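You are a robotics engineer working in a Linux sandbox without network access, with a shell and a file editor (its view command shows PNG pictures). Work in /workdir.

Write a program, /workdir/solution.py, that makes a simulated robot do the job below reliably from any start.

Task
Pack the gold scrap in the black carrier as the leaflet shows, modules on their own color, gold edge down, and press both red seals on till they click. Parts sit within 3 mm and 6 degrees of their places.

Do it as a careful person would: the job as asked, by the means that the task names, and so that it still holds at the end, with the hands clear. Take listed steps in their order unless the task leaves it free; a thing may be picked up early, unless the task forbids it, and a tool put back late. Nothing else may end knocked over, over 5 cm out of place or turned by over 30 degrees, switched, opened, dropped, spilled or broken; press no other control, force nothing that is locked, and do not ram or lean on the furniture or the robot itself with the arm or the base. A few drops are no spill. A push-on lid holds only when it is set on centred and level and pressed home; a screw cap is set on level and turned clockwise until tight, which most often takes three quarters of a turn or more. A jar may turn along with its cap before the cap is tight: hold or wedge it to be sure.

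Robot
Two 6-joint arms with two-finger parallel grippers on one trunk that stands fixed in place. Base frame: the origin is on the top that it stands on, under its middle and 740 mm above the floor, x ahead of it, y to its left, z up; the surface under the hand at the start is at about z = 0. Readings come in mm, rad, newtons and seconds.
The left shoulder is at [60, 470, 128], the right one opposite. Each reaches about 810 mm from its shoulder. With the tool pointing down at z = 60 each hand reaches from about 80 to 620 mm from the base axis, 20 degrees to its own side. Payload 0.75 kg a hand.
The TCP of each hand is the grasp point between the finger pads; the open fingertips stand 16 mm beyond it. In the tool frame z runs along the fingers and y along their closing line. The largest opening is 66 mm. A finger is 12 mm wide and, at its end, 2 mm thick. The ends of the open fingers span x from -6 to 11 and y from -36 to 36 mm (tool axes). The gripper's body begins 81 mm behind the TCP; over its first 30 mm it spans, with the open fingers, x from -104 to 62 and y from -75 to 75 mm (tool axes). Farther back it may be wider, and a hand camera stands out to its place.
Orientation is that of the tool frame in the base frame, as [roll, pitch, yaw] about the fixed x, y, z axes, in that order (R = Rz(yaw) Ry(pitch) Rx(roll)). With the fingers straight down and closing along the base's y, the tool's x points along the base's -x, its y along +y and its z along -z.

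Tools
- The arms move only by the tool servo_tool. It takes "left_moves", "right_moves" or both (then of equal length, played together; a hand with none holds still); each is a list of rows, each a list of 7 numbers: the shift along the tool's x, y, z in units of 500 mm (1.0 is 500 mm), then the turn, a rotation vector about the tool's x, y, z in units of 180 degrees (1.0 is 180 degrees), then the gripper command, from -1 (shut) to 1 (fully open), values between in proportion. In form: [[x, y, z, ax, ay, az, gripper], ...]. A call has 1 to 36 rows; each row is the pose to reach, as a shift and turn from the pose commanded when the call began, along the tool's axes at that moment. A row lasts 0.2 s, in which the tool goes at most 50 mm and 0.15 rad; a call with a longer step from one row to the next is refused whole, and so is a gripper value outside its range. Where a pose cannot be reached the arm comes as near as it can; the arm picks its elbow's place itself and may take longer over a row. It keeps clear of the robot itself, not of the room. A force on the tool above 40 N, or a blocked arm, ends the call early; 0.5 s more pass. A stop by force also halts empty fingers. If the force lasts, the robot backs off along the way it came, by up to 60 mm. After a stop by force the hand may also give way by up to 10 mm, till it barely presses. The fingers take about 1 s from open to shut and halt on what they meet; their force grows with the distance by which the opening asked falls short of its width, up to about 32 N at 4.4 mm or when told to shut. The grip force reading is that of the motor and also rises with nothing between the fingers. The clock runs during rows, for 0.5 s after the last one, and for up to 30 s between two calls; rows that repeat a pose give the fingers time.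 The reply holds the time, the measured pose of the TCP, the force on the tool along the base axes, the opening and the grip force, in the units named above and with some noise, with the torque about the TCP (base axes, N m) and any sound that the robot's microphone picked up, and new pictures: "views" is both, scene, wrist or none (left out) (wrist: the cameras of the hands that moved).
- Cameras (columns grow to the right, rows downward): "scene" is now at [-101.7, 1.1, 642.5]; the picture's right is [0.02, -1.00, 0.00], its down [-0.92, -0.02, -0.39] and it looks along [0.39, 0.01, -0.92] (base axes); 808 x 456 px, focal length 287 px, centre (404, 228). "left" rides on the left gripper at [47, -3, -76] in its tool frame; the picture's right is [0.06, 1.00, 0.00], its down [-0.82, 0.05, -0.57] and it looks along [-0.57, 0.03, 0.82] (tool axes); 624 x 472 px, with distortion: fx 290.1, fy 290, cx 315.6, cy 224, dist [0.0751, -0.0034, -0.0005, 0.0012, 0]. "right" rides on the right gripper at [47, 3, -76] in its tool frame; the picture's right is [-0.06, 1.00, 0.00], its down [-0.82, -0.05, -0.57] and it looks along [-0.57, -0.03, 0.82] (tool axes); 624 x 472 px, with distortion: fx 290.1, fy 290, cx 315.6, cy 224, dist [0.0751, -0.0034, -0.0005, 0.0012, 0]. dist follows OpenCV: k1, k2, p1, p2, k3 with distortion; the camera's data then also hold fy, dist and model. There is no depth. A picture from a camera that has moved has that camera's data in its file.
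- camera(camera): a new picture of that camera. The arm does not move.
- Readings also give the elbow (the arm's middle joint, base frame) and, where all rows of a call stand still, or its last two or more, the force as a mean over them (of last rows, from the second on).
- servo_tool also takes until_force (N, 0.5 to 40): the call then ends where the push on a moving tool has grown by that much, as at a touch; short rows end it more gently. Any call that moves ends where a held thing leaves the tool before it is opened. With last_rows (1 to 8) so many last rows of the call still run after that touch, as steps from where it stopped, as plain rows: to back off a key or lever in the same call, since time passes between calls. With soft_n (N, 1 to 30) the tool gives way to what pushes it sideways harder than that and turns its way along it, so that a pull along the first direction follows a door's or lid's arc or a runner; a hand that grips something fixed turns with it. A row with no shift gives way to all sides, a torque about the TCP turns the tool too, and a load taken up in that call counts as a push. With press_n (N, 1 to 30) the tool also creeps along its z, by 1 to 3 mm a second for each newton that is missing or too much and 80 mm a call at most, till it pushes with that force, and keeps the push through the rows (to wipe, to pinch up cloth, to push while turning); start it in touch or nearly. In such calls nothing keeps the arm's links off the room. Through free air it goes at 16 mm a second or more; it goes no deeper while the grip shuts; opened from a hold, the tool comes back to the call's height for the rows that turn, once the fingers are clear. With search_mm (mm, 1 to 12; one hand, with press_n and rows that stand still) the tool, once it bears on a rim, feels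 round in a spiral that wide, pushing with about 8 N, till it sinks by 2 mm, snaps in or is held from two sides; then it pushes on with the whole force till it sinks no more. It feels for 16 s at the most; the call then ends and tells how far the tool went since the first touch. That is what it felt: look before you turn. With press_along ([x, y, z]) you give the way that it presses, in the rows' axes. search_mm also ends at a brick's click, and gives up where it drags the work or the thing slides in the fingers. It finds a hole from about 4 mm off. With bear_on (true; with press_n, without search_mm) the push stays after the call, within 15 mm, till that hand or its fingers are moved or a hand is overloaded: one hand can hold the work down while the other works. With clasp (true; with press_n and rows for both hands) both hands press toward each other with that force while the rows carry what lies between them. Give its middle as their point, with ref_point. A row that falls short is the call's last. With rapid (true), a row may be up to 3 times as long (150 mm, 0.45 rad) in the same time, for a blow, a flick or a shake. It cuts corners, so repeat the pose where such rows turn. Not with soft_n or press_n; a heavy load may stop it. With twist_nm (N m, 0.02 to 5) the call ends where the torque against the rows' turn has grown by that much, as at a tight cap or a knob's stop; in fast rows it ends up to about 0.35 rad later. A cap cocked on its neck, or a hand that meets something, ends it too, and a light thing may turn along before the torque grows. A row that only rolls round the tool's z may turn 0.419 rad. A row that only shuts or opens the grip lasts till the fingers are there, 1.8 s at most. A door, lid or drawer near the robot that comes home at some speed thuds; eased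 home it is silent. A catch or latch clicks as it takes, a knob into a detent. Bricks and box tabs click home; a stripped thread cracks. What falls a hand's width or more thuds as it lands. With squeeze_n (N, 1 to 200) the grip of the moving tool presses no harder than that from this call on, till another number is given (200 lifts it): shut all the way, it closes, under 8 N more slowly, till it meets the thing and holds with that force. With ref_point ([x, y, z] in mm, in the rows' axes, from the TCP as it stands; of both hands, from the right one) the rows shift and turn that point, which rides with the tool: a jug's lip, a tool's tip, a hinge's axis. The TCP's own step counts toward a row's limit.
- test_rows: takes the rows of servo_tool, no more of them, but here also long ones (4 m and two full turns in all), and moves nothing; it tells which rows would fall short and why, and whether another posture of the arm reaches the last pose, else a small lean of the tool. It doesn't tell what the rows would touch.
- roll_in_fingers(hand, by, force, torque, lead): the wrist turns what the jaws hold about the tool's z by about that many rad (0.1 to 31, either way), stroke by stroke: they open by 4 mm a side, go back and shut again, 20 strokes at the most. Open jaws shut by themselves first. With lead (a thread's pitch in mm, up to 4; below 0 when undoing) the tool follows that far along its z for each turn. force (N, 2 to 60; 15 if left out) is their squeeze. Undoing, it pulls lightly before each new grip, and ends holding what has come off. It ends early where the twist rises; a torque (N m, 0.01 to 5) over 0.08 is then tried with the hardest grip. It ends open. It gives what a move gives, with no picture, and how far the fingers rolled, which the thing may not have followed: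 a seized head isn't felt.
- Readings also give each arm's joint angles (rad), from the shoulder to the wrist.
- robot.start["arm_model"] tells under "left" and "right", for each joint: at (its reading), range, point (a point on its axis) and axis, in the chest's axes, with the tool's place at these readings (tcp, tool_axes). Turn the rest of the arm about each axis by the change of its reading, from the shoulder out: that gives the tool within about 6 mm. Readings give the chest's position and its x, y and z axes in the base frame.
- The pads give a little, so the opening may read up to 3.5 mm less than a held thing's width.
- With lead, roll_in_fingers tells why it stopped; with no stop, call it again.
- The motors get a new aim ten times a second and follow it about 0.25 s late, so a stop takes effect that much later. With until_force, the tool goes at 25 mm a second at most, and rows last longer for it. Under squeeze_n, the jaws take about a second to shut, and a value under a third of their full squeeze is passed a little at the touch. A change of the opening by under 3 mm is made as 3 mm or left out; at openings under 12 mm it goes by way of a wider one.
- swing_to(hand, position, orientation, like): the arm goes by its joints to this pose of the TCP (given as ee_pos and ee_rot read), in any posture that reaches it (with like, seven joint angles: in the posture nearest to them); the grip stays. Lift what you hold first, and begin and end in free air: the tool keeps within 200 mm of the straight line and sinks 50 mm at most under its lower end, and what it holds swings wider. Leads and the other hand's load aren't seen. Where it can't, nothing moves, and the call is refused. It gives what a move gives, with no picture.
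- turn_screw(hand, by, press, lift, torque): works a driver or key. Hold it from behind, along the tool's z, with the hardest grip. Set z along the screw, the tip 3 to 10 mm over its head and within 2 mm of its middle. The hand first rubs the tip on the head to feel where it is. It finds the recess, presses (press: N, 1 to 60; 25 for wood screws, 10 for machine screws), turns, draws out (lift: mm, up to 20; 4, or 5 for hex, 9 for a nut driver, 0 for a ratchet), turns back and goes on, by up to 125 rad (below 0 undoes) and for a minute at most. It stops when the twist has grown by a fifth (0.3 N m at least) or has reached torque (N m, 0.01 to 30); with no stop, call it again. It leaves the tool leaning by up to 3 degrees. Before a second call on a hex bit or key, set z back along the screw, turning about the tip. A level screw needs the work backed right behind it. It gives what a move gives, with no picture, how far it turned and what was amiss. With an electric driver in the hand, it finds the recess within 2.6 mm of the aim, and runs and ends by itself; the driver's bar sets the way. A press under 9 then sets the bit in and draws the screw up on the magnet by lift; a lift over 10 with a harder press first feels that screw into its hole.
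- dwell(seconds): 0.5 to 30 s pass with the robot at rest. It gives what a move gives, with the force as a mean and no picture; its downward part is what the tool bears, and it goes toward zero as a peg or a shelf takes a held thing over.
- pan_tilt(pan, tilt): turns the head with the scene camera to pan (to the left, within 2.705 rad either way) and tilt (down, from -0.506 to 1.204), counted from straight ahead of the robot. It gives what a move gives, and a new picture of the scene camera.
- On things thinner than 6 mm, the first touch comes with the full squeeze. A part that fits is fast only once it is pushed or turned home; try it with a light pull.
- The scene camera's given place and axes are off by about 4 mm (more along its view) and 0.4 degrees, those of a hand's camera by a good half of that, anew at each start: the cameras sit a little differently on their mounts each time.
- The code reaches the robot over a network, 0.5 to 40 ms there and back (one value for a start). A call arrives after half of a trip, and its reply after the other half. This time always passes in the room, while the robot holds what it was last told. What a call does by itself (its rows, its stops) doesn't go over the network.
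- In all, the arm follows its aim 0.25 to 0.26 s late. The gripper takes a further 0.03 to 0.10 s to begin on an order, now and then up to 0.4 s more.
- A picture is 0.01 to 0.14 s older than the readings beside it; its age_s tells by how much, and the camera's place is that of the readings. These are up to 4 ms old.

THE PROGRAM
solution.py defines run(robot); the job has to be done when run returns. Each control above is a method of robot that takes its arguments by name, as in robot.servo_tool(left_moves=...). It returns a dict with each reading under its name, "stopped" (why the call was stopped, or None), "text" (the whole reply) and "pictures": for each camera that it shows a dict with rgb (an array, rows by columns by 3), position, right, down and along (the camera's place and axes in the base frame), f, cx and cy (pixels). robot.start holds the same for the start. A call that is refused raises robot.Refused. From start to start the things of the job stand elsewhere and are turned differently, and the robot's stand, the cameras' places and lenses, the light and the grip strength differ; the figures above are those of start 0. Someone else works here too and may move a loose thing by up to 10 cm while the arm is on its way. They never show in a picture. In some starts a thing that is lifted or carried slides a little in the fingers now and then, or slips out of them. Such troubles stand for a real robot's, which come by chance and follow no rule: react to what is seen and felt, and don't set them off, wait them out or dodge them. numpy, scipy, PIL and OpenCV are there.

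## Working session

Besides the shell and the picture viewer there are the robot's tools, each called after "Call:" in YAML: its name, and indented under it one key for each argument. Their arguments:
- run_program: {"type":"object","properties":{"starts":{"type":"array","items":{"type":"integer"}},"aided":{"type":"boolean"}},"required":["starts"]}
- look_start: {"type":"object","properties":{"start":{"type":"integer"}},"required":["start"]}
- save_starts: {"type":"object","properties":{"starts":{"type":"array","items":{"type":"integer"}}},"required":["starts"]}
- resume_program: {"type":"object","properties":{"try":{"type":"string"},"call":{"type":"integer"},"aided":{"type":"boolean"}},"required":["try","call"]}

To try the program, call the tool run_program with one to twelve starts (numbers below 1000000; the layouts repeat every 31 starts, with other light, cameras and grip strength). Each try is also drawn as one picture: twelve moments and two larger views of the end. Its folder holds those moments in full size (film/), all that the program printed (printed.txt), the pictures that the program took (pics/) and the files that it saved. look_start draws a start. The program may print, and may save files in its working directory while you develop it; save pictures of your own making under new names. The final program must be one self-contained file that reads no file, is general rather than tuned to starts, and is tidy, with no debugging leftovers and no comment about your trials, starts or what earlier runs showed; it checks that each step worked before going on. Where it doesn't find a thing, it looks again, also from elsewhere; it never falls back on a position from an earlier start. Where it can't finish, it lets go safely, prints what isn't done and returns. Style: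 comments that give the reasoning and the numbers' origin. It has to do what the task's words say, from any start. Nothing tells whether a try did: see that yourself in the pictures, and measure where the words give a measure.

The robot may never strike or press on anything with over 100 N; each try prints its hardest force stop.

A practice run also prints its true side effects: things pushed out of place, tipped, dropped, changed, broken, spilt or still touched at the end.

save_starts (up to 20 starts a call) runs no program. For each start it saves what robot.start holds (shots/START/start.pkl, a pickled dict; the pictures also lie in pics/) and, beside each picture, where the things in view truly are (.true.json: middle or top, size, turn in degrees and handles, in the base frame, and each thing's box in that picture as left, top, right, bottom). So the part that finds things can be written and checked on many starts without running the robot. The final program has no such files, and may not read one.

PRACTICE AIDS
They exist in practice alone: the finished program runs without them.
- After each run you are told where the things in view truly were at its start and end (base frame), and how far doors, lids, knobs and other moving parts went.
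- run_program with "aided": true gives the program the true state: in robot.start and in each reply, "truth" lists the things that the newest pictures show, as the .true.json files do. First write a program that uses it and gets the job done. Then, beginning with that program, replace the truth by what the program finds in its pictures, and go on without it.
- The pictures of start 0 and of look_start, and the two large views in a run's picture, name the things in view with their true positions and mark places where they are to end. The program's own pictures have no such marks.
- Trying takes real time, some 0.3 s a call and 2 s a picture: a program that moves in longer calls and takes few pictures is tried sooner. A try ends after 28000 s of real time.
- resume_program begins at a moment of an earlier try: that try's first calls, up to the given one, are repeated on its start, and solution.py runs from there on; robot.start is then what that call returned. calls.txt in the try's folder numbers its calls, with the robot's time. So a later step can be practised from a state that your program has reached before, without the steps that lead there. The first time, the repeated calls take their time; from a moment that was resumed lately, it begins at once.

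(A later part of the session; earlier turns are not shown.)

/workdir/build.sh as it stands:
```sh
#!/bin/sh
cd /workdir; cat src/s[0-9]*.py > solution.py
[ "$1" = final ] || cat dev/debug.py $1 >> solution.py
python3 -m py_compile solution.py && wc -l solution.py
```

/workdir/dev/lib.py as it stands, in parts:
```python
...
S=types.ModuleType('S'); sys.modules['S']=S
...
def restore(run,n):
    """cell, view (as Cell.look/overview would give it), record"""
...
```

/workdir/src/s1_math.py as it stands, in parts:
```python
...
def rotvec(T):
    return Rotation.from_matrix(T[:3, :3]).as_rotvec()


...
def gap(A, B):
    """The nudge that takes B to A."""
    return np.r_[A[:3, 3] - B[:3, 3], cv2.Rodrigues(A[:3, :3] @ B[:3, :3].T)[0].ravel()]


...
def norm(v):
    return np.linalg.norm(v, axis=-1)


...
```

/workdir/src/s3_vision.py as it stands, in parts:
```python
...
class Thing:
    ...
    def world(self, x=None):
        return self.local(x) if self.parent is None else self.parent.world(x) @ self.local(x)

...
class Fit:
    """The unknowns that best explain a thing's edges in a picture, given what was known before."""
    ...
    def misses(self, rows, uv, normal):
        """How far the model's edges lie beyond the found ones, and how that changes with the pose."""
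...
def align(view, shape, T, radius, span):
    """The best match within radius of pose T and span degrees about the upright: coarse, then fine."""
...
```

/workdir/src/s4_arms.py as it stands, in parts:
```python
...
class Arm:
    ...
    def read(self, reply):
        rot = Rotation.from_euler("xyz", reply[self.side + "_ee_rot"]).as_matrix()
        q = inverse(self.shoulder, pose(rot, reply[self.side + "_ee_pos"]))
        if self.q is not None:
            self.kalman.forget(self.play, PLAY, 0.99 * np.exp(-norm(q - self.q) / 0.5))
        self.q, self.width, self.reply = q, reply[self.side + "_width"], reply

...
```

```bash
cd /workdir/dev; cat > t4.py <<'E'
from lib import *
c,v,d=restore('010',2); a=d['arm']; t=c.carrier
sc,g=S.align(v,t.shape,t.world(),60,10)
old=S.Fit.solve
def solve(s,rows,uv,normal,reach):
    m0=s.misses(rows,uv,normal)[0]; m=old(s,rows,uv,normal,reach)
    line=rows[:,18].astype(int)
    print(reach,len(rows),[f'{np.median(m0[line==l]):.1f}>{np.median(m[line==l]):.1f}' for l in np.unique(line)][:14],s.x[a.offsets]*1e3)
    return m
S.Fit.solve=solve
f=S.Fit(c.kalman,v,t,c.things,g); print(np.sqrt(np.diag(c.kalman.P))[a.offsets], v.dist, v.focal)
E
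python3 t4.py
```

```text
1000 588 ['3.8>-1.2', '-4.1>-0.9', '4.8>1.4', '16.2>-0.1', '1.1>5.8', '-20.0>-1.9', '13.7>0.1', '-0.1>4.3', '-15.1>-0.0', '-0.1>-3.8', '11.9>0.1', '-1.1>3.0', '-12.9>-0.1', '1.1>-2.5'] [ -8.89  11.22  -7.53  -5.76 -16.31  -0.04]
10 569 ['3.3>2.5', '1.0>-2.5', '2.7>0.5', '-3.7>-0.1', '8.0>-0.0', '2.3>-0.1', '-2.1>-0.3', '6.4>-0.3', '3.2>0.3', '-4.3>-3.1', '-1.3>-0.3', '4.9>-0.4', '1.9>0.4', '-2.7>-2.5'] [-42.81  -7.9   -6.04  48.96  -3.91  -5.35]
10 581 ['2.9>0.5', '-2.2>-1.9', '0.9>0.0', '-0.3>0.6', '-0.0>4.8', '0.4>-2.9', '-3.6>-8.2', '-0.4>0.4', '-0.2>3.6', '0.5>-0.3', '-2.9>-6.5', '-0.3>-0.0', '-0.3>2.4', '0.5>0.0'] [ -6.5    2.54 -28.7   -5.13  21.97  -0.48]
10 584 ['0.8>0.6', '-1.5>-1.5', '0.1>1.1', '0.6>0.0', '5.0>5.4', '-2.7>-1.8', '0.3>-0.0', '3.7>3.9', '-0.3>0.1', '-6.9>-6.0', '-0.1>-0.2', '2.5>2.7', '-0.0>0.2', '-5.3>-4.4'] [-7.2  -5.49 -5.5  -5.15 -3.04  0.48]
6 577 ['0.6>0.7', '-1.4>-1.3', '0.3>0.4', '-0.0>-0.2', '5.7>5.8', '-2.2>-1.9', '-0.0>-0.1', '4.1>4.2', '0.2>0.3', '-6.2>-6.2', '-0.2>-0.3', '2.9>3.0', '0.2>0.3', '-4.6>-4.6'] [-7.53 -5.11 -5.5  -5.28 -3.24  0.49]
4 571 ['0.7>0.7', '-1.3>-1.1', '0.5>0.1', '-0.2>-0.2', '5.5>5.9', '-2.0>-2.0', '-0.1>-0.1', '4.4>4.8', '0.3>0.3', '-0.3>-0.3', '3.2>3.6', '0.3>0.3', '-4.8>-5.3', '-0.3>-0.3'] [-8.06 -5.63 -5.26 -5.61 -2.59  0.54]
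3 557 ['0.6>0.7', '-1.2>-0.8', '0.5>0.1', '-0.1>-0.2', '-2.0>-1.9', '-0.1>-0.1', '0.2>0.3', '-0.3>-0.3', '3.7>4.2', '0.3>0.3', '-0.3>-0.3', '2.6>3.0', '0.3>0.3', '-3.9>-4.4'] [-8.64 -5.68 -5.08 -5.97 -2.32  0.6 ]
2 540 ['0.7>0.7', '-1.1>-0.9', '0.3>0.0', '-0.2>-0.2', '-1.5>-1.5', '-0.1>-0.1', '0.4>0.4', '-0.4>-0.3', '0.3>0.3', '-0.2>-0.2', '3.1>3.4', '0.2>0.2', '-0.4>-0.4', '2.0>2.2'] [-8.91 -5.86 -4.96 -6.13 -2.06  0.63]
[0.03 0.03 0.03 0.03 0.03 0.03] [ 0.08 -0.   -0.    0.    0.  ] [290.1 290. ]
```

```bash
cd /workdir; python3 - <<'E'
p='/workdir/src/s1_math.py'; s=open(p).read()
s=s.replace("cv2.Rodrigues(A[:3, :3] @ B[:3, :3].T)[0].ravel()]","rotvec(A[:3, :3] @ B[:3, :3].T)]")
s=s.replace('''    return Rotation.from_matrix(T[:3, :3]).as_rotvec()
''','''    sine = np.array([T[2, 1] - T[1, 2], T[0, 2] - T[2, 0], T[1, 0] - T[0, 1]]) / 2
    angle = np.arctan2(norm(sine), (T[0, 0] + T[1, 1] + T[2, 2] - 1) / 2)
    return sine / np.sinc(angle / np.pi) if angle < 3 else Rotation.from_matrix(T[:3, :3]).as_rotvec()
''')
open(p,'w').write(s)
E
cd dev; python3 t4.py | cut -c1-220; cd ..; ./build.sh
```

```text
1000 588 ['3.8>-0.0', '-4.1>-0.0', '4.8>0.0', '16.2>0.0', '1.1>0.0', '-20.0>0.0', '13.7>0.0', '-0.1>0.0', '-15.1>-0.0', '-0.1>0.0', '11.9>0.0', '-1.1>0.0', '-12.9>-0.0', '1.1>0.0'] [-12.77  19.3  -29.17   0.98   6.99  -4
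10 585 ['4.2>0.2', '1.7>0.1', '1.9>0.0', '-3.5>0.1', '2.3>0.0', '4.3>0.0', '-2.2>0.1', '2.0>-0.1', '3.1>0.0', '-0.6>-0.0', '-1.3>0.1', '1.9>-0.0', '2.0>0.1', '-0.3>-0.1'] [  9.6   -0.64  -7.94 -31.83  -0.82  -5.95]
10 593 ['0.2>0.2', '0.1>0.0', '0.1>0.1', '0.1>0.1', '-0.1>-0.1', '-0.0>-0.0', '0.1>0.1', '-0.0>-0.0', '0.0>0.1', '0.1>0.0', '0.1>0.0', '-0.0>-0.0', '0.0>0.1', '0.0>-0.0'] [  8.77  -0.82  -7.93 -30.55  -0.89  -6.23]
6 593 ['0.2>0.2', '0.1>0.1', '0.1>0.1', '0.1>0.1', '-0.1>-0.0', '-0.0>-0.0', '0.1>0.1', '-0.0>-0.0', '0.1>0.0', '0.0>0.0', '0.0>0.1', '0.0>0.0', '0.1>0.0', '-0.0>-0.0'] [  8.67  -0.81  -7.58 -30.39  -1.36  -6.  ]
4 593 ['0.2>0.2', '0.1>0.1', '0.1>0.1', '0.1>0.1', '-0.0>-0.0', '-0.0>-0.0', '0.1>0.1', '0.0>0.0', '0.0>0.0', '0.0>0.0', '0.1>0.1', '0.0>0.0', '0.0>0.0', '0.0>0.0'] [  8.55  -0.8   -7.54 -30.2   -1.44  -5.91]
3 593 ['0.3>0.3', '0.1>0.1', '0.1>0.2', '0.1>0.1', '-0.0>-0.0', '-0.0>-0.0', '0.1>0.1', '0.0>0.0', '0.0>0.0', '0.0>0.0', '0.1>0.1', '0.0>0.0', '0.0>0.0', '0.0>0.0'] [  8.49  -0.83  -7.46 -30.09  -1.53  -5.84]
2 593 ['0.3>0.3', '0.1>0.1', '0.2>0.2', '0.1>0.1', '-0.0>-0.0', '-0.0>-0.0', '0.1>0.1', '0.0>0.0', '0.0>0.0', '0.0>0.0', '0.1>0.1', '0.0>0.0', '0.0>0.0', '0.0>0.0'] [  8.43  -0.8   -7.54 -30.    -1.46  -5.85]
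[0.03 0.03 0.03 0.03 0.03 0.03] [ 0.08 -0.   -0.    0.    0.  ] [290.1 290. ]
1530 solution.py
```

Call:
run_program:
  starts: [0]
  aided: true

```text
start 0: the program ran to its end; ended at 303 s after 191 calls; force stops 0; side effects: gl stick is still touched; picture: runs/011_start0/film.png
truly, at the start (base frame, mm): shipping carrier middle [310.0, -80.0, 26.0], turned -90.0 degrees; memory module middle [285.0, -331.0, 23.0], turned -90.0 degrees; memory module middle [285.0, -409.0, 23.0], turned -90.0 degrees; memory module middle [285.0, -357.0, 23.0], turned -90.0 degrees; memory module middle [285.0, -435.0, 23.0], turned -90.0 degrees; memory module middle [285.0, -305.0, 23.0], turned -90.0 degrees; memory module middle [285.0, -383.0, 23.0], turned -90.0 degrees; large ceramic chip middle [434.0, -272.0, 20.0], turned -92.0 degrees; large ceramic chip middle [430.0, -415.0, 20.0], turned -90.0 degrees; small ceramic chip middle [429.0, -336.0, 20.0], turned -79.0 degrees; small ceramic chip middle [432.0, -473.0, 20.0], turned -91.0 degrees; keeper bar middle [470.0, -26.0, 8.0], turned -88.0 degrees; carrier lid middle [213.0, 278.0, 37.0], turned -171.0 degrees; press seal middle [181.0, 93.0, 9.0], turned -101.0 degrees; press seal middle [198.0, -75.0, 9.0], turned 100.0 degrees; packing leaflet middle [603.0, -30.0, 133.0], turned -92.0 degrees
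truly, at the end (base frame, mm): shipping carrier middle [306.0, -90.0, 26.0], turned -90.0 degrees; memory module middle [306.0, 11.0, 23.0], turned 90.0 degrees; memory module middle [307.0, -29.0, 23.0], turned -90.0 degrees; memory module middle [305.0, -9.0, 23.0], turned -90.0 degrees; memory module middle [302.0, -89.0, 36.0], turned 90.0 degrees; memory module middle [315.0, -50.0, 33.0], turned 89.0 degrees; memory module middle [305.0, -69.0, 23.0], turned -90.0 degrees; large ceramic chip middle [434.0, -272.0, 20.0], turned -92.0 degrees; large ceramic chip middle [430.0, -415.0, 20.0], turned -90.0 degrees; small ceramic chip middle [429.0, -336.0, 20.0], turned -79.0 degrees; small ceramic chip middle [432.0, -473.0, 20.0], turned -91.0 degrees; keeper bar middle [470.0, -26.0, 8.0], turned -88.0 degrees; carrier lid middle [213.0, 278.0, 37.0], turned -171.0 degrees; press seal middle [181.0, 93.0, 9.0], turned -101.0 degrees; press seal middle [198.0, -75.0, 9.0], turned 100.0 degrees; packing leaflet middle [603.0, -30.0, 133.0], turned -92.0 degrees
Traceback (most recent call last):
  File "solution.py", line 1386, in insert
    left = self.insert_module(arm, seat)
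  File "solution.py", line 1372, in insert_module
    self.line_up(arm, dipped(2.0, depth + 1.5))
    ~~~~~~~~~~~~^^^^^^^^^^^^^^^^^^^^^^^^^^^^^^^
  File "solution.py", line 1355, in line_up
    self.home_in(arm, target, apply(thing.local(), footprint(thing)), ENTRY[thing.kind][1], observe)
    ~~~~~~~~~~~~^^^^^^^^^^^^^^^^^^^^^^^^^^^^^^^^^^^^^^^^^^^^^^^^^^^^^^^^^^^^^^^^^^^^^^^^^^^^^^^^^^^^
  File "solution.py", line 1264, in home_in
    raise Trouble(f"the {arm.side} hand does not settle where it should")
<run_path>.Trouble: the right hand does not settle where it should
```

```bash
cd /workdir; cat > dev/lg.sh <<'E'
#!/bin/sh
# lg.sh run from to : compact log
f=$(ls -d /workdir/runs/$1* | head -1)/log.txt
awk -v a=${2:-0} -v b=${3:-99999} '$1+0>=a && $1+0<=b && $2 ~ /^#/' $f | sed -E 's/^ *([0-9]+)\.[0-9] #[0-9]+ +/\1 /; s/\[ +/[/g; s/ +/ /g; s/\. / /g; s/ \]/]/g; s/ module/M/g; s/ chip/C/g; s/ tilt 0.0//; s/true yaw/ty/; s/-0 /0 /g' | cut -c1-${W:-190}
E
chmod +x dev/lg.sh; dev/lg.sh 011 5 118; tail -1 runs/011_start0/log.txt
```

```text
12 look 2 left
12 ok carrier0 594/596s3.8 [313.1 -85.1 -0] yaw -89.3 ERR [3.1 -5.1 -0] ty -90.0 tilt 0
14 look 3 left
14 ok carrier0 553/557s3.3 [313.3 -84.2 -0] yaw -89.5 tilt 0.1 ERR [3.2 -4.2 -0] ty -90.0 tilt 0
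14 calibrate right
14 park left
24 look 4 right
24 ok carrier0 567/567s2.3 [313.9 -83.5 -0] yaw -89.4 tilt 0.1 ERR [3.8 -3.5 -0] ty -90.0 tilt 0
26 look 5 right
26 ok carrier0 572/572s4.2 [313.6 -83.5 -0] yaw -89.5 tilt 0.1 ERR [3.5 -3.5 -0] ty -90.0 tilt 0
29 look 6 right
29 ok rack0 129/262s4.5 133/262s3.0 [288.7 -370.1 -0] yaw -0.6 
29 ok blueM? 33/49s1.1 [287.9 -436.2 8] yaw -1.0 tilt 2.4 ERR [2.9 -0.6 -0] ty -90.0 tilt 0
29 ok greenM? 37/70s1.8 [288.2 -407.3 8] yaw -0.8 tilt 3.7 ERR [3.2 0.8 -0.1] ty -90.0 tilt 0
29 ok blueM? 63/84s6.0 [288.6 -376.1 8] yaw -1.3 tilt 13.4 ERR [2.9 3.5 -0.4] ty -90.0 tilt 0
29 ok greenM? 73/84s8.1 [289 -347.8 7.9] yaw -2.1 tilt 18.0 ERR [3.1 4.6 -0.8] ty -90.0 tilt 0
29 ok greenM? 76/84s0.2 [288.6 -331.7 7.8] yaw -1.0 tilt 0.4 ERR [3.6 -0.6 -0.2] ty -90.0 tilt 0
29 ok blueM? 42/66s0.3 [289 -305.6 7.7] yaw -1.1 tilt 0.6 ERR [4 -0.5 -0.3] ty -90.0 tilt 0
29 hunt smallC? [435.71 -344.81 14.19]
32 look 7 right
32 ok smallC0 80/80s3.1 79/80s3.1 79/80s3.1 79/80s1.1 [433.2 -334.9 16] yaw 11.5 ERR [4.2 1.1 -0] ty -79.0 tilt 0
32 hunt smallC? [435.71 -344.81 14.19]
35 look 8 right
35 ok smallC1 79/80s3.0 77/80s3.3 76/80s3.5 79/80s3.0 [435.5 -475.4 12.4] yaw 88.9 tilt 1.9 ERR [3.6 -2.5 -3.6] ty -91.0 tilt 0
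35 PACK greenM [-100 0 8.] yaw 90.0
35 take right greenM2 G([32 0 20.] z [-0.17 0 -0.98] x [0.98 0 -0.17])
37 look 9 right
37 ok greenM2 52/81s5.1 51/81s1.4 [287.8 -330.9 7.9] yaw -0.5 tilt 0.5 ERR [2.9 0 -0.1] ty -90.0 tilt 0
39 grip r 16 -> 16.2 F 0.1
42 approach r miss [2.59 2.98 4.19 3.67 -14.56 -3.45] lead [-6 -4 1 2 -1 -11.] q2 2.12
44 approach r miss [0.87 -0.08 0.74 1.98 0.95 0.94] lead [-5 -5 4 0 -3 -8.] q2 2.12
46 grip r 0 -> 2.8 F 32.6
48 look 10 right
48 ok greenM2 34/73s1.4 [283.8 -334.2 59.3] yaw 0.5 tilt 2.0 nudge [1.19 -0.25 -2.16 0.13 -0.23 0.01] ERR [4.3 -0.2 0.3] ty -89.0 tilt 1
48 insert right [-100 0 8.] yaw -90.0
56 look 11 right
56 ok greenM2 31/73s0.7 [314.8 14.3 65.3] yaw -179.6 tilt 1.9 nudge [1.69 -0.26 -2.83 0.16 0.28 0.01] ERR [8.5 -2.3 -1.7] ty 91.0 tilt 2
56 ok carrier0 365/374s5.7 [313.3 -79.4 0] yaw -90.3 tilt 0.2 ERR [3.3 0.7 0] ty -90.0 tilt 0
59 approach r miss [-0.73 -1.45 -4.12 -7.6 7.87 11.87] lead [-3 -8 -4 -5 1 7.] q2 1.15
59 look 12 right
59 ok greenM2 38/73s1.3 [314.4 19.3 26.6] yaw -179.7 tilt 2.1 nudge [1.83 -0.25 -3.63 0.07 0.35 0.11] ERR [4.8 0.4 -0.4] ty 91.0 tilt 2
59 ok carrier0 195/203s1.0 [313.3 -79.4 0] yaw -90.3 tilt 0.2 ERR [3.3 0.7 0] ty -90.0 tilt 0
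62 approach r miss [0 0.37 0.39 -3.81 0.94 0.82] lead [-3 -10 1 -5 -5 8.] q2 1.14
62 look 13 right
62 ok greenM2 38/72s0.6 [315.1 20.9 30.9] yaw 179.7 tilt 2.1 nudge [2.32 -0.25 -4.14 0.08 0.81 0.17] ERR [3.6 0 -0.1] ty 90.0 tilt 2
62 ok carrier0 221/231s1.5 [313.3 -79.4 0] yaw -90.3 tilt 0.2 ERR [3.3 0.7 0] ty -90.0 tilt 0
65 approach r miss [-2.02 -0.29 -0.12 -1.66 1.12 -2.44] lead [-5 -9 0 -6 -6 5.] q2 1.16
67 approach r miss [1.65 0.07 0.52 3.36 -1.74 -4.38] lead [-4 -9 0 -5 -5 4.] q2 1.15
70 approach r miss [-0.04 0.65 0.82 1.47 -1.98 4.09] lead [-4 -9 1 -5 -5 5.] q2 1.15
70 look 14 right
70 ok greenM2 37/72s0.5 [315.5 21.5 30.9] yaw 180.0 tilt 2.5 nudge [2.59 -0.23 -4.11 0.07 1.07 0.12] ERR [3.9 0.5 -0.1] ty 90.0 tilt 3
70 ok carrier0 227/235s0.6 [313.3 -79.4 0] yaw -90.3 tilt 0.2 ERR [3.3 0.7 0] ty -90.0 tilt 0
73 approach r miss [-0.38 0.46 0.37 -1.42 0.35 -2.66] lead [-4 -10 3 -5 -7 4.] q2 1.15
73 look 15 right
73 ok greenM2 36/72s0.2 [315.1 21 30.5] yaw 179.5 tilt 2.3 nudge [2.87 -0.21 -4.2 0.06 1.37 0.13] ERR [3.5 0.1 0.5] ty 90.0 tilt 3
73 ok carrier0 220/231s0.5 [313.3 -79.4 0] yaw -90.3 tilt 0.2 ERR [3.3 0.7 0] ty -90.0 tilt 0
74 lower left -1.0 off [-0.4 0.12 -1.05 -0.61 3.87 2.63] F [0.8, 0.3, 1.2] w 2.8
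75 lower left -3.3 off [0.99 4.11 -3.15 4.25 0.13 -5.62] F [1.8, 4.0, 2.2] w 2.8
76 lower left -4.4 off [1.54 8.05 -4.07 11.04 -0.57 -8.2] F [2.3, 5.1, 3.5] w 2.8
77 lower left -6.8 off [1.73 7.78 -6.53 9.95 -4.63 -9.39] F [3.6, 6.5, 0.4] w 2.8
78 lower left 2.2 off [2.02 7.35 2.72 18.61 7.07 -9.23] F [1.9, 1.3, 1.4] w 2.8
78 release right carrier0
79 grip r 16 -> 15.7 F 0.1
82 grip r 66 -> 65.8 F 0.1
82 look 16 right
82 ok carrier0 324/352s0.8 [312.6 -80.3 0] yaw -90.2 tilt 0.2 ERR [3.5 0.8 0] ty -90.0 tilt 0
82 ok greenM2 58/76s3.3 [314.4 20.1 12] yaw 179.7 tilt 9.0 nudge [-0.31 1.53 4.29 8.91 -0.45 -0.15] ERR [3.1 0.2 3.8] ty 90.0 tilt 0
82 PACK greenM [-80 0 8.] yaw 90.0
82 take right greenM1 G([-32 0 19.] z [0 0 -1.] x [-1 0 -0.])
86 look 17 right
86 ok greenM1 46/81s2.2 47/81s1.3 [287.8 -346.9 8] yaw -1.1 tilt 17.5 ERR [2.6 5.6 -0.7] ty -90.0 tilt 0
87 grip r 16 -> 16.2 F 0.0
90 approach r miss [1 -2.79 0.65 -7.61 -7.24 -16.86] lead [0 -1 0 8 -1 -16.] q2 2.57
93 approach r miss [0.1 0.87 0.43 5.43 -0.29 8.29] lead [1 -2 1 3 -3 -6.] q2 2.56
95 grip r 0 -> 3.6 F 31.4
96 look 18 right
96 FAIL greenM1 21/72s1.3 [282.1 -351.7 58.4] yaw -0.8 tilt 16.8 nudge [0 0 0 0 0 -0.] ERR [3 -0.1 5.7] ty -90.0 tilt 22
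96 insert right [-80 0 8.] yaw 90.0
99 look 19 right
99 ok greenM1 26/73s1.9 [307.6 -5.8 62.1] yaw 0.6 tilt 3.4 nudge [0.82 -0.03 -0.78 0.37 4.46 -0.07] ERR [3.4 0.7 5] ty -89.0 tilt 14
99 ok carrier0 268/283s3.2 [312.2 -79.5 0] yaw -90.2 tilt 0.2 ERR [3.1 1.6 0] ty -90.0 tilt 0
102 approach r miss [-3.86 1.68 -1 -2.36 -0.36 11.16] lead [-8 -4 1 4 -3 -4.] q2 1.23
102 look 20 right
102 ok greenM1 37/73s2.3 [310.6 2.5 30.3] yaw 0.2 tilt 1.5 nudge [0.62 -0.13 -1.88 0.34 5.62 0.18] ERR [3.2 -1.5 2.3] ty -89.0 tilt 2
102 ok carrier0 150/153s5.7 [312.7 -79.9 0] yaw -90.2 tilt 0.3 ERR [3.6 1.2 0] ty -90.0 tilt 0
105 approach r miss [0.04 0.9 -1.9 -0.35 5.97 1.83] lead [-7 -8 4 0 -4 -0.] q2 1.24
108 approach r miss [0.78 -2.85 -2.42 -4.48 7.59 1.19] lead [-4 -8 0 -2 -2 4.] q2 1.26
110 approach r miss [-0.83 -0.42 -1.21 -2.13 -2.91 -1.66] lead [-5 -7 -3 -1 -1 2.] q2 1.26
110 look 21 right
110 ok greenM1 34/73s0.8 [314 -0.3 30] yaw -0.2 tilt 2.6 nudge [0.54 -0.09 -2.87 0.34 5.87 0.1] ERR [2.4 0.8 2] ty -90.0 tilt 1
110 ok carrier0 179/186s1.9 [312.7 -80 0] yaw -90.2 tilt 0.3 ERR [3.7 1.1 0] ty -90.0 tilt 0
113 approach r miss [-0.08 0.57 0.38 -2.45 2.44 -2.21] lead [-5 -9 1 -1 -4 1.] q2 1.25
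113 look 22 right
113 ok greenM1 38/74s0.6 [314.5 0.6 31.6] yaw -0.3 tilt 2.1 nudge [0.67 -0.05 -4.11 0.34 6.24 0.11] ERR [1.9 0.7 3.6] ty -90.0 tilt 1
113 ok carrier0 174/187s2.3 [312.8 -79.9 0] yaw -90.2 tilt 0.3 ERR [3.7 1.2 0] ty -90.0 tilt 0
114 lower left 0.7 off [-0.12 0.22 0.62 -3.55 -0.19 1.93] F [-0.1, 1.0, 3.1] w 2.8
115 lower left -1.7 off [0.28 4.25 -1.56 3.3 0.1 -0.42] F [0.8, 3.0, 4.2] w 2.8
116 lower left -3.5 off [1.19 7.07 -3.31 5.03 0.06 -5.65] F [3.1, 5.6, 2.1] w 2.8
117 lower left -5.7 off [1.41 6.45 -5.67 2.86 -1.15 -7.96] F [3.1, 7.8, 1.7] w 2.8
 302.5 #191 END real 248 cpu 18 [('left', array([ 28., -23.,  34., -53., -20., 101.]), array([-2.86, -1.16, -3.45,  0.  ,  0.  , -0.  ])), ('right', array([ -5.,  -1.,  -7.,  17., -15.,  47.]), array([ 1.23, -2.84, -2.12, -0.  ,  0.  ,  0.01]))]
```

```bash
cd /workdir && wc -l src/* dev/* 2>/dev/null; cat build.sh; cat src/s1_math.py src/s2_shapes.py
```

```text
   112 src/s1_math.py
   233 src/s2_shapes.py
   306 src/s3_vision.py
   179 src/s4_arms.py
   251 src/s5_cell.py
   138 src/s6_plan.py
   223 src/s7_job.py
    78 dev/base.py
    44 dev/car.pkl
    16 dev/car1.py
    33 dev/car2.py
    14 dev/car3.py
    27 dev/col.py
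    88 dev/debug.py
    77 dev/fing.py
   118 dev/fit0.py
    33 dev/fr.py
     5 dev/fr2.py
    39 dev/geo.py
    34 dev/geo2.py
    27 dev/geo3.py
    27 dev/k1.py
    31 dev/kin.py
    15 dev/leaf.py
     4 dev/lg.sh
    35 dev/lib.py
    16 dev/m2.py
    88 dev/mounts.pkl
    11 dev/ov.py
     3 dev/t.py
    27 dev/t1.py
    23 dev/t2.py
    37 dev/t3.py
    11 dev/t4.py
    33 dev/vw.py
  2436 total
#!/bin/sh
cd /workdir; cat src/s[0-9]*.py > solution.py
[ "$1" = final ] || cat dev/debug.py $1 >> solution.py
python3 -m py_compile solution.py && wc -l solution.py
"""Pack the gold scrap: modules, chips, keeper bar, lid and seals, in the leaflet's order.

The arms' readings are off by millimetres and degrees while the seats leave
about 1 mm of play, so nothing is placed by the readings alone.  Edge models of
the things are fitted to every picture, and one Kalman filter estimates both
where the things are and how far each joint's reading is off.

Units are mm, rad and N.  A pose is a 4x4 matrix.
"""
import functools
import itertools

import cv2
import numpy as np
from scipy.ndimage import gaussian_filter1d, maximum_filter
from scipy.spatial.distance import cdist
from scipy.spatial.transform import Rotation

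# ----------------------------------------------------------------------------
# Poses
# ----------------------------------------------------------------------------
EYE = np.eye(4)
UP = np.array([0.0, 0, 1])
DEG = np.pi / 180


def pose(rot=EYE[:3, :3], pos=(0, 0, 0)):
    T = np.eye(4)
    T[:3, :3], T[:3, 3] = rot, pos
    return T


def shift(x=0.0, y=0.0, z=0.0):
    return pose(pos=(x, y, z))


def turn(axis, angle):
    """A turn about the x (0), y (1) or z (2) axis."""
    T = np.eye(4)
    i, j = (axis + 1) % 3, (axis + 2) % 3
    T[i, i] = T[j, j] = np.cos(angle)
    T[j, i] = np.sin(angle)
    T[i, j] = -T[j, i]
    return T


def inv(T):
    return pose(T[:3, :3].T, -T[:3, :3].T @ T[:3, 3])


def apply(T, points):
    return np.asarray(points, float) @ T[:3, :3].T + T[:3, 3]


def rotvec(T):
    sine = np.array([T[2, 1] - T[1, 2], T[0, 2] - T[2, 0], T[1, 0] - T[0, 1]]) / 2
    angle = np.arctan2(norm(sine), (T[0, 0] + T[1, 1] + T[2, 2] - 1) / 2)
    return sine / np.sinc(angle / np.pi) if angle < 3 else Rotation.from_matrix(T[:3, :3]).as_rotvec()


def nudged(T, d):
    """T shifted by d[:3] and turned by d[3:] about its own origin, both in its parent's axes."""
    return pose(cv2.Rodrigues(np.array(d[3:], float))[0] @ T[:3, :3], T[:3, 3] + d[:3])


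def gap(A, B):
    """The nudge that takes B to A."""
    return np.r_[A[:3, 3] - B[:3, 3], rotvec(A[:3, :3] @ B[:3, :3].T)]


def raised(T, height):
    return shift(z=height) @ T


def norm(v):
    return np.linalg.norm(v, axis=-1)


def unit(v):
    return v / (norm(v)[..., None] + 1e-12)


# ----------------------------------------------------------------------------
# Arm kinematics (link lengths and joint ranges as robot.start["arm_model"] gives them)
# ----------------------------------------------------------------------------
DOWN = turn(1, np.pi)               # fingers down, hand camera on the robot's side
UPPER_ARM = np.array([60.0, 0, 300])
FOREARM, HAND = 300.0, 199.74
JOINT_MIN = np.array([-3.0, -1.75, 0.45, -3.0, 0.25, -3.0])  # elbow and wrist are kept off
JOINT_MAX = np.array([3.0, 1.18, 3.05, 3.0, 2.15, 3.0])      # their singular, straight poses


def forward(shoulder, q):
    upper = turn(2, q[0]) @ turn(1, q[1])
    fore = upper @ shift(*UPPER_ARM) @ turn(1, q[2]) @ shift(z=FOREARM)
    return shift(*shoulder) @ fore @ turn(2, q[3]) @ turn(1, q[4]) @ turn(2, q[5]) @ shift(z=HAND)


def inverse(shoulder, T):
    """Elbow-up joint angles for a tool pose; out of reach, those of the stretched arm."""
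    wrist = T[:3, 3] - T[:3, 2] * HAND - shoulder
    upper, bend = norm(UPPER_ARM), np.arctan2(UPPER_ARM[0], UPPER_ARM[2])
    elbow = np.arccos(np.clip((wrist @ wrist - upper ** 2 - FOREARM ** 2) / (2 * upper * FOREARM), -1, 1))
    q0 = np.arctan2(wrist[1], wrist[0])
    q1 = (np.arctan2(norm(wrist[:2]), wrist[2]) - bend
          - np.arctan2(FOREARM * np.sin(elbow), upper + FOREARM * np.cos(elbow)))
    q2 = elbow + bend
    M = (turn(2, q0) @ turn(1, q1 + q2))[:3, :3].T @ T[:3, :3]
    return np.array([q0, q1, q2, np.arctan2(M[1, 2], M[0, 2]), np.arccos(np.clip(M[2, 2], -1, 1)),
                     np.arctan2(M[2, 1], -M[2, 0])])


# ----------------------------------------------------------------------------
# What the things look like (sizes measured in close-up pictures)
# ----------------------------------------------------------------------------
# A tint weighs log(R), log(G), log(B) so that it falls across a thing's edge, from inside to
# outside.  Weights that sum to zero do not respond to shading or to shadows.
DARK = np.array([-1, -1, -1]) / 3
LIGHT = -DARK
GREEN = np.array([-0.8, 1.0, -0.2])
BLUE = np.array([-0.8, -0.2, 1.0])
PURPLE = np.array([0.8, -1.4, 0.6])
GOLD = np.array([0.7, 0.3, -1.0])
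GREY = np.array([-0.5, 0.2, 0.9])
PINK = np.array([0.8, -1.0, 0.2])
RED = np.array([1.0, -1.0, 0.0])
WHITE = np.array([-0.4, 0.0, 1.2])


def rectangle(x, y, half_x, half_y):
    return np.array([x, y]) + np.array([[1, -1], [1, 1], [-1, 1], [-1, -1]]) * [half_x, half_y]


def circle(x, y, radius, sides=24):
    a = 2 * np.pi * np.arange(sides) / sides
    return np.array([x, y]) + radius / np.cos(np.pi / sides) ** 0.5 * np.c_[np.cos(a), np.sin(a)]


def rounded(z0, z1, radius, bottom=True):
    """The (inset, height) profile of a side whose edges are rounded off."""
    a = np.linspace(0, np.pi / 2, 4)
    low = [(radius * (1 - s), z0 + radius * (1 - c)) for s, c in zip(np.sin(a), np.cos(a))]
    high = [(radius * (1 - c), z1 - radius * (1 - s)) for s, c in zip(np.sin(a), np.cos(a))]
    return (low if bottom else [(0, z0)]) + high


class Shape:
    """Solid boxes, which hide and obstruct, and sample points along the edges that show."""

    def __init__(self, colour=None, anchor=(0, 0, 0), blob=0, extent=0, period=360, spread=0.1, contrast=0.3):
        # For searches: a patch of this colour, about blob wide, lies round the anchor.  The outline
        # reaches extent from there, repeats after period degrees and stands out by contrast.
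        self.colour, self.anchor, self.blob, self.extent = colour, np.array(anchor, float), blob, extent
        self.period, self.spread, self.contrast = period, np.array([spread, spread, 0.3]), contrast
        self.boxes = np.zeros((0, 6))      # middle and half size
        self.samples = np.zeros((0, 19))   # point, tangent, both faces' normals, outward, tint, line
        self.lines = 0

    def box(self, x, y, half_x, half_y, z0, z1):
        self.boxes = np.vstack([self.boxes, [x, y, (z0 + z1) / 2, half_x, half_y, (z1 - z0) / 2]])

    def edge(self, a, b, normal_1, normal_2, out, tint, step, frame=EYE):
        """An edge shows where just one of its two faces is turned to the camera."""
        a, b = np.array(a, float), np.array(b, float)
        count = max(1, int(round(norm(b - a) / step)))
        points = a + ((np.arange(count) + 1) / (count + 1))[:, None] * (b - a)
        axes = np.array([unit(b - a), normal_1, normal_2, unit(np.array(out, float))]) @ frame[:3, :3].T
        rest = np.tile(np.r_[axes.ravel(), tint, self.lines], (count, 1))
        self.samples = np.vstack([self.samples, np.c_[apply(frame, points), rest]])

    def prism(self, corners, profile, tint, step=3.0, frame=EYE):
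        """The outline of a convex body; with a profile of one point, of a flat patch."""
        profile = np.array(profile, float)
        rise = np.diff(profile, axis=0)
        slopes = np.vstack([[0, -1], unit(np.c_[rise[:, 1], rise[:, 0]]), [0, 1]])
        along = unit(np.roll(corners, -1, 0) - corners)
        sides = np.c_[along[:, 1], -along[:, 0]]
        for i, side in enumerate(sides):
            a, b = corners[i], corners[(i + 1) % len(corners)]
            for (inset, z), below, above in zip(profile, slopes, slopes[1:]):
                n1, n2 = np.r_[side * below[0], below[1]], np.r_[side * above[0], above[1]]
                self.edge(np.r_[a - inset * side, z], np.r_[b - inset * side, z], n1, n2,
                          n1 + n2 + 1e-3 * np.r_[side, 0], tint, step, frame)
            if profile[-1, 1] - profile[0, 1] > 6 and (len(corners) > 4 or len(profile) == 2):
                n1, n2 = np.r_[sides[i - 1], 0], np.r_[side, 0]
                self.edge(np.r_[a, profile[0, 1]], np.r_[a, profile[-1, 1]], n1, n2, n1 + n2, tint, step, frame)
            self.lines += len(corners) == 4 or i % 6 == 5

    def patch(self, corners, z, tint, step=3.0, frame=EYE):
        self.prism(corners, [(0, z)], tint, step, frame)

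    def surface(self, step=5.0):
        """Points all over the solid boxes, for clearance checks."""
        parts = []
        for box in self.boxes:
            axes = [np.linspace(-1, 1, int(np.ceil(2 * h / step)) + 1) for h in box[3:]]
            grid = np.stack(np.meshgrid(*axes), -1).reshape(-1, 3)
            parts.append(box[:3] + grid[abs(grid).max(1) == 1] * box[3:])
        return np.vstack(parts)


# The carrier's frame: the origin under its middle, x toward the chips.
FLOOR = 8.0
SLOT_X = -100.0 + 20 * np.arange(6)     # three green stripes, then three blue ones
SLOT_TOP, SLOT_END = 26.0, 67.5
PAD_X = {"large chip": 48.0, "small chip": 99.0}
PAD_Y, PAD_TOP, GUIDE_TOP = 38.0, 13.45, 20.0
CHIP_HALF = {"large chip": 24.5, "small chip": 17.5}
BAR_X, HOLE_X, POST_TOP = -50.0, 63.0, 52.0
STUD_X, STUD_TOP = 152.0, 24.5
MODULES = ("green module", "blue module")
MODULE_HALF, MODULE_HEIGHT = 66.6, 30.0
PINS, PLATE_TOP = 3.3, 7.1              # heights on a chip
BAR_HEIGHT, SEAL_HEIGHT, SEAL_RADIUS = 15.6, 16.6, 8.6
LID_TOP, HANDLE_TOP, TAB_TOP = 56.0, 74.0, 4.0
RACK_Y, RACK_FLOOR = -65.0 + 26 * np.arange(6), 8.0
PEDESTAL_TOP = 16.0                     # the chips wait on foam blocks
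LEAFLET_LEAN = 30 * DEG
TABLE_X, TABLE_Y = (-80, 720), 720      # as far as either arm can work


# Each shape's colour, used to seed searches, is (log R/G, log B/G, log brightness) less the table's.
def carrier_shape():
    s = Shape((-0.10, 0.21, -0.76), (0, 0, FLOOR), 250, 190, 360, 0.06)
    s.box(0, 0, 168, 84, 0, FLOOR)
    s.prism(rectangle(0, 0, 168, 84), rounded(0, FLOOR, 2.0), DARK, 6)
    for i, x in enumerate(SLOT_X):
        s.patch(rectangle(x, 0, 6.05, 50), FLOOR, GREEN if i < 3 else BLUE, 4)
    for side in (-1, 1):
        s.box(BAR_X, side * 63.5, 62, 7.5, FLOOR, SLOT_TOP)
        s.box(BAR_X + side * HOLE_X, 0, 3, 3, FLOOR, POST_TOP)
        s.box(side * STUD_X, 0, 4, 4, FLOOR, STUD_TOP)
        for kind, tint in (("large chip", PURPLE), ("small chip", LIGHT)):
            x, half = PAD_X[kind], CHIP_HALF[kind]
            s.box(x, side * PAD_Y, half - 6, half - 6, FLOOR, PAD_TOP)
            s.patch(rectangle(x, side * PAD_Y, half - 6, half - 6), PAD_TOP, tint)
            for cx, cy in rectangle(x, side * PAD_Y, half - 1.25, half - 1.25):
                s.box(cx, cy, 4.75, 4.75, FLOOR, GUIDE_TOP)
    return s


def rack_shape():
    """The wooden rack with its modules in it."""
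    s = Shape((0.05, -0.02, -0.7), (0, 0, RACK_FLOOR), 150, 105, 180, 0.1)
    s.box(0, 0, 72, 79, 0, RACK_FLOOR)
    s.prism(rectangle(0, 0, 72, 79), [(0, 0), (0, RACK_FLOOR)], DARK, 8)
    for side in (-1, 1):
        s.box(side * 55, 0, 6, 79, RACK_FLOOR, 20)
    for y in RACK_Y:
        s.prism(rectangle(0, y, MODULE_HALF, 1.3), [(0, RACK_FLOOR), (0, RACK_FLOOR + MODULE_HEIGHT)], DARK, 8)
    return s


def module_shape(tint, colour):
    s = Shape(colour, (0, 0, MODULE_HEIGHT), 18, 67, 180, 0.22, 0.4)
    s.box(0, 0, MODULE_HALF, 0.65, 0, MODULE_HEIGHT)
    s.box(0, 0, MODULE_HALF - 5, 1.9, 6.5, 20)
    s.patch(rectangle(0, 0, MODULE_HALF, 0.65), MODULE_HEIGHT, tint, 4)
    for end in (-1, 1):
        x, out = end * MODULE_HALF, (end, 0, 0)
        for side in (-1, 1):
            s.edge((x, side * 0.65, 5), (x, side * 0.65, MODULE_HEIGHT), out, (0, side, 0), (end, side, 0), tint, 3)
        s.lines += 1
    return s


def chip_shape(half, tint):
    s = Shape((0.13, -0.29, -0.40), (0, 0, 8), half, 1.4 * half, 90, 0.08, 0.2)
    s.box(0, 0, half, half, PINS, PLATE_TOP)
    s.box(0, 0, half - 2, half - 2, 0, PINS)
    s.prism(rectangle(0, 0, half, half), [(0, PINS), (0, PLATE_TOP)], tint)
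    s.prism(rectangle(0, 0, 0.547 * half, 0.547 * half), [(0, PLATE_TOP), (0, 8)], GOLD, 2.5)
    return s


def bar_shape():
    s = Shape((0.52, 0.34, -0.40), (0, 0, BAR_HEIGHT), 100, 70, 180, 0.2)
    s.box(0, 0, 70, 7.9, 0, BAR_HEIGHT)
    s.prism(rectangle(0, 0, 70, 7.9), [(0, 0), (0, BAR_HEIGHT)], PINK)
    for side in (-1, 1):
        s.patch(circle(side * HOLE_X, 0, 3.75, 12), BAR_HEIGHT, DARK)
    return s


def lid_shape():
    s = Shape((-0.04, 0.10, -0.35), (0, 0, LID_TOP), 170, 170, 180, 0.05)
    s.box(0, 0, 130, 79, 0, LID_TOP)
    s.box(0, 0, 35, 9, LID_TOP, HANDLE_TOP)
    s.prism(rectangle(0, 0, 34.7, 8.9), rounded(LID_TOP - 1.5, HANDLE_TOP, 3.0), DARK)
    for side in (-1, 1):
        s.box(side * 148, 0, 18, 16, 0, TAB_TOP)
        s.prism(rectangle(side * 148, 0, 18, 16.1), [(0, 0), (0, TAB_TOP)], DARK)
    return s


def seal_shape():
    s = Shape((1.13, 0.07, -0.74), (0, 0, 0.7 * SEAL_HEIGHT), 20, 15, 1, 0.3, 0.7)
    s.box(0, 0, SEAL_RADIUS - 1, SEAL_RADIUS - 1, 0, SEAL_HEIGHT)
    s.prism(circle(0, 0, SEAL_RADIUS), [(0, 0), (0, SEAL_HEIGHT)], RED, 2.5)
    return s


def leaflet_shape():
    """A board that leans back; the origin is the middle of its front edge on the table."""
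    s = Shape((-0.06, 0.13, 0.06), (15, 0, 30), 400, 230, 150, 0.05, 0.15)
    for z in range(0, 265, 15):
        front = (z + 5) * np.tan(LEAFLET_LEAN)
        s.box((front + 195) / 2, 0, (195 - front) / 2, 211, z, z + 15)
    face = turn(1, LEAFLET_LEAN - np.pi / 2)
    for side in (-1, 1):
        s.edge((0, side * 210, 0), (160, side * 210, 0), (0, 0, 1), (0, 0, -1), (0, side, 0), WHITE, 5, face)
        s.lines += 1
    s.edge((0, -210, 0), (0, 210, 0), (0, 0, 1), (0, 0, -1), (-1, 0, 0), WHITE, 10, face)
    return s


# One finger's outline as the hand camera sees it, in the tool frame with y from the finger's pad.
FINGER = np.array([[18.29, 24.11, -34.79], [7.95, 2.0, 16.0], [7.95, -0.05, 16.0], [-1.7, -0.1, 16.0],
                   [-28.52, 7.43, -57.33]])
TIP = np.array([3.0, 0, 16])            # the middle between the fingertips
OPEN = 66.0


def fingers_shape():
    """The open fingers' sharp edges: they tell how the hand camera really sits on its mount."""
    s = Shape()
    for side in (-1, 1):
        for a, b, out in (((16.8, 20.96, -27.5), (8.77, 3.72, 12.5), (1, 0, 1)),
                          ((7.9, -0.01, 16.0), (2.6, -0.08, 15.95), (0, -1, 0)),
                          ((-3.64, 0.46, 10.5), (-25.95, 6.71, -50.3), (0, -1, 0))):
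            a, b = (np.array([a, b]) + (0, OPEN / 2, 0)) * (1, side, 1)
            s.edge(a, b, (0, 0, 1), (0, 0, -1), np.multiply(out, (1, side, 1)), DARK, norm(b - a) / 20)
            s.lines += 1
    return s


SHAPES = {"carrier": carrier_shape(),
          "green module": module_shape(GREEN, (-0.55, -0.20, -0.9)),
          "blue module": module_shape(BLUE, (-0.35, 0.55, -0.8)),
          "large chip": chip_shape(CHIP_HALF["large chip"], PURPLE),
          "small chip": chip_shape(CHIP_HALF["small chip"], GREY),
          "bar": bar_shape(), "lid": lid_shape(), "seal": seal_shape(),
          "rack": rack_shape(), "leaflet": leaflet_shape(), "fingers": fingers_shape()}
```

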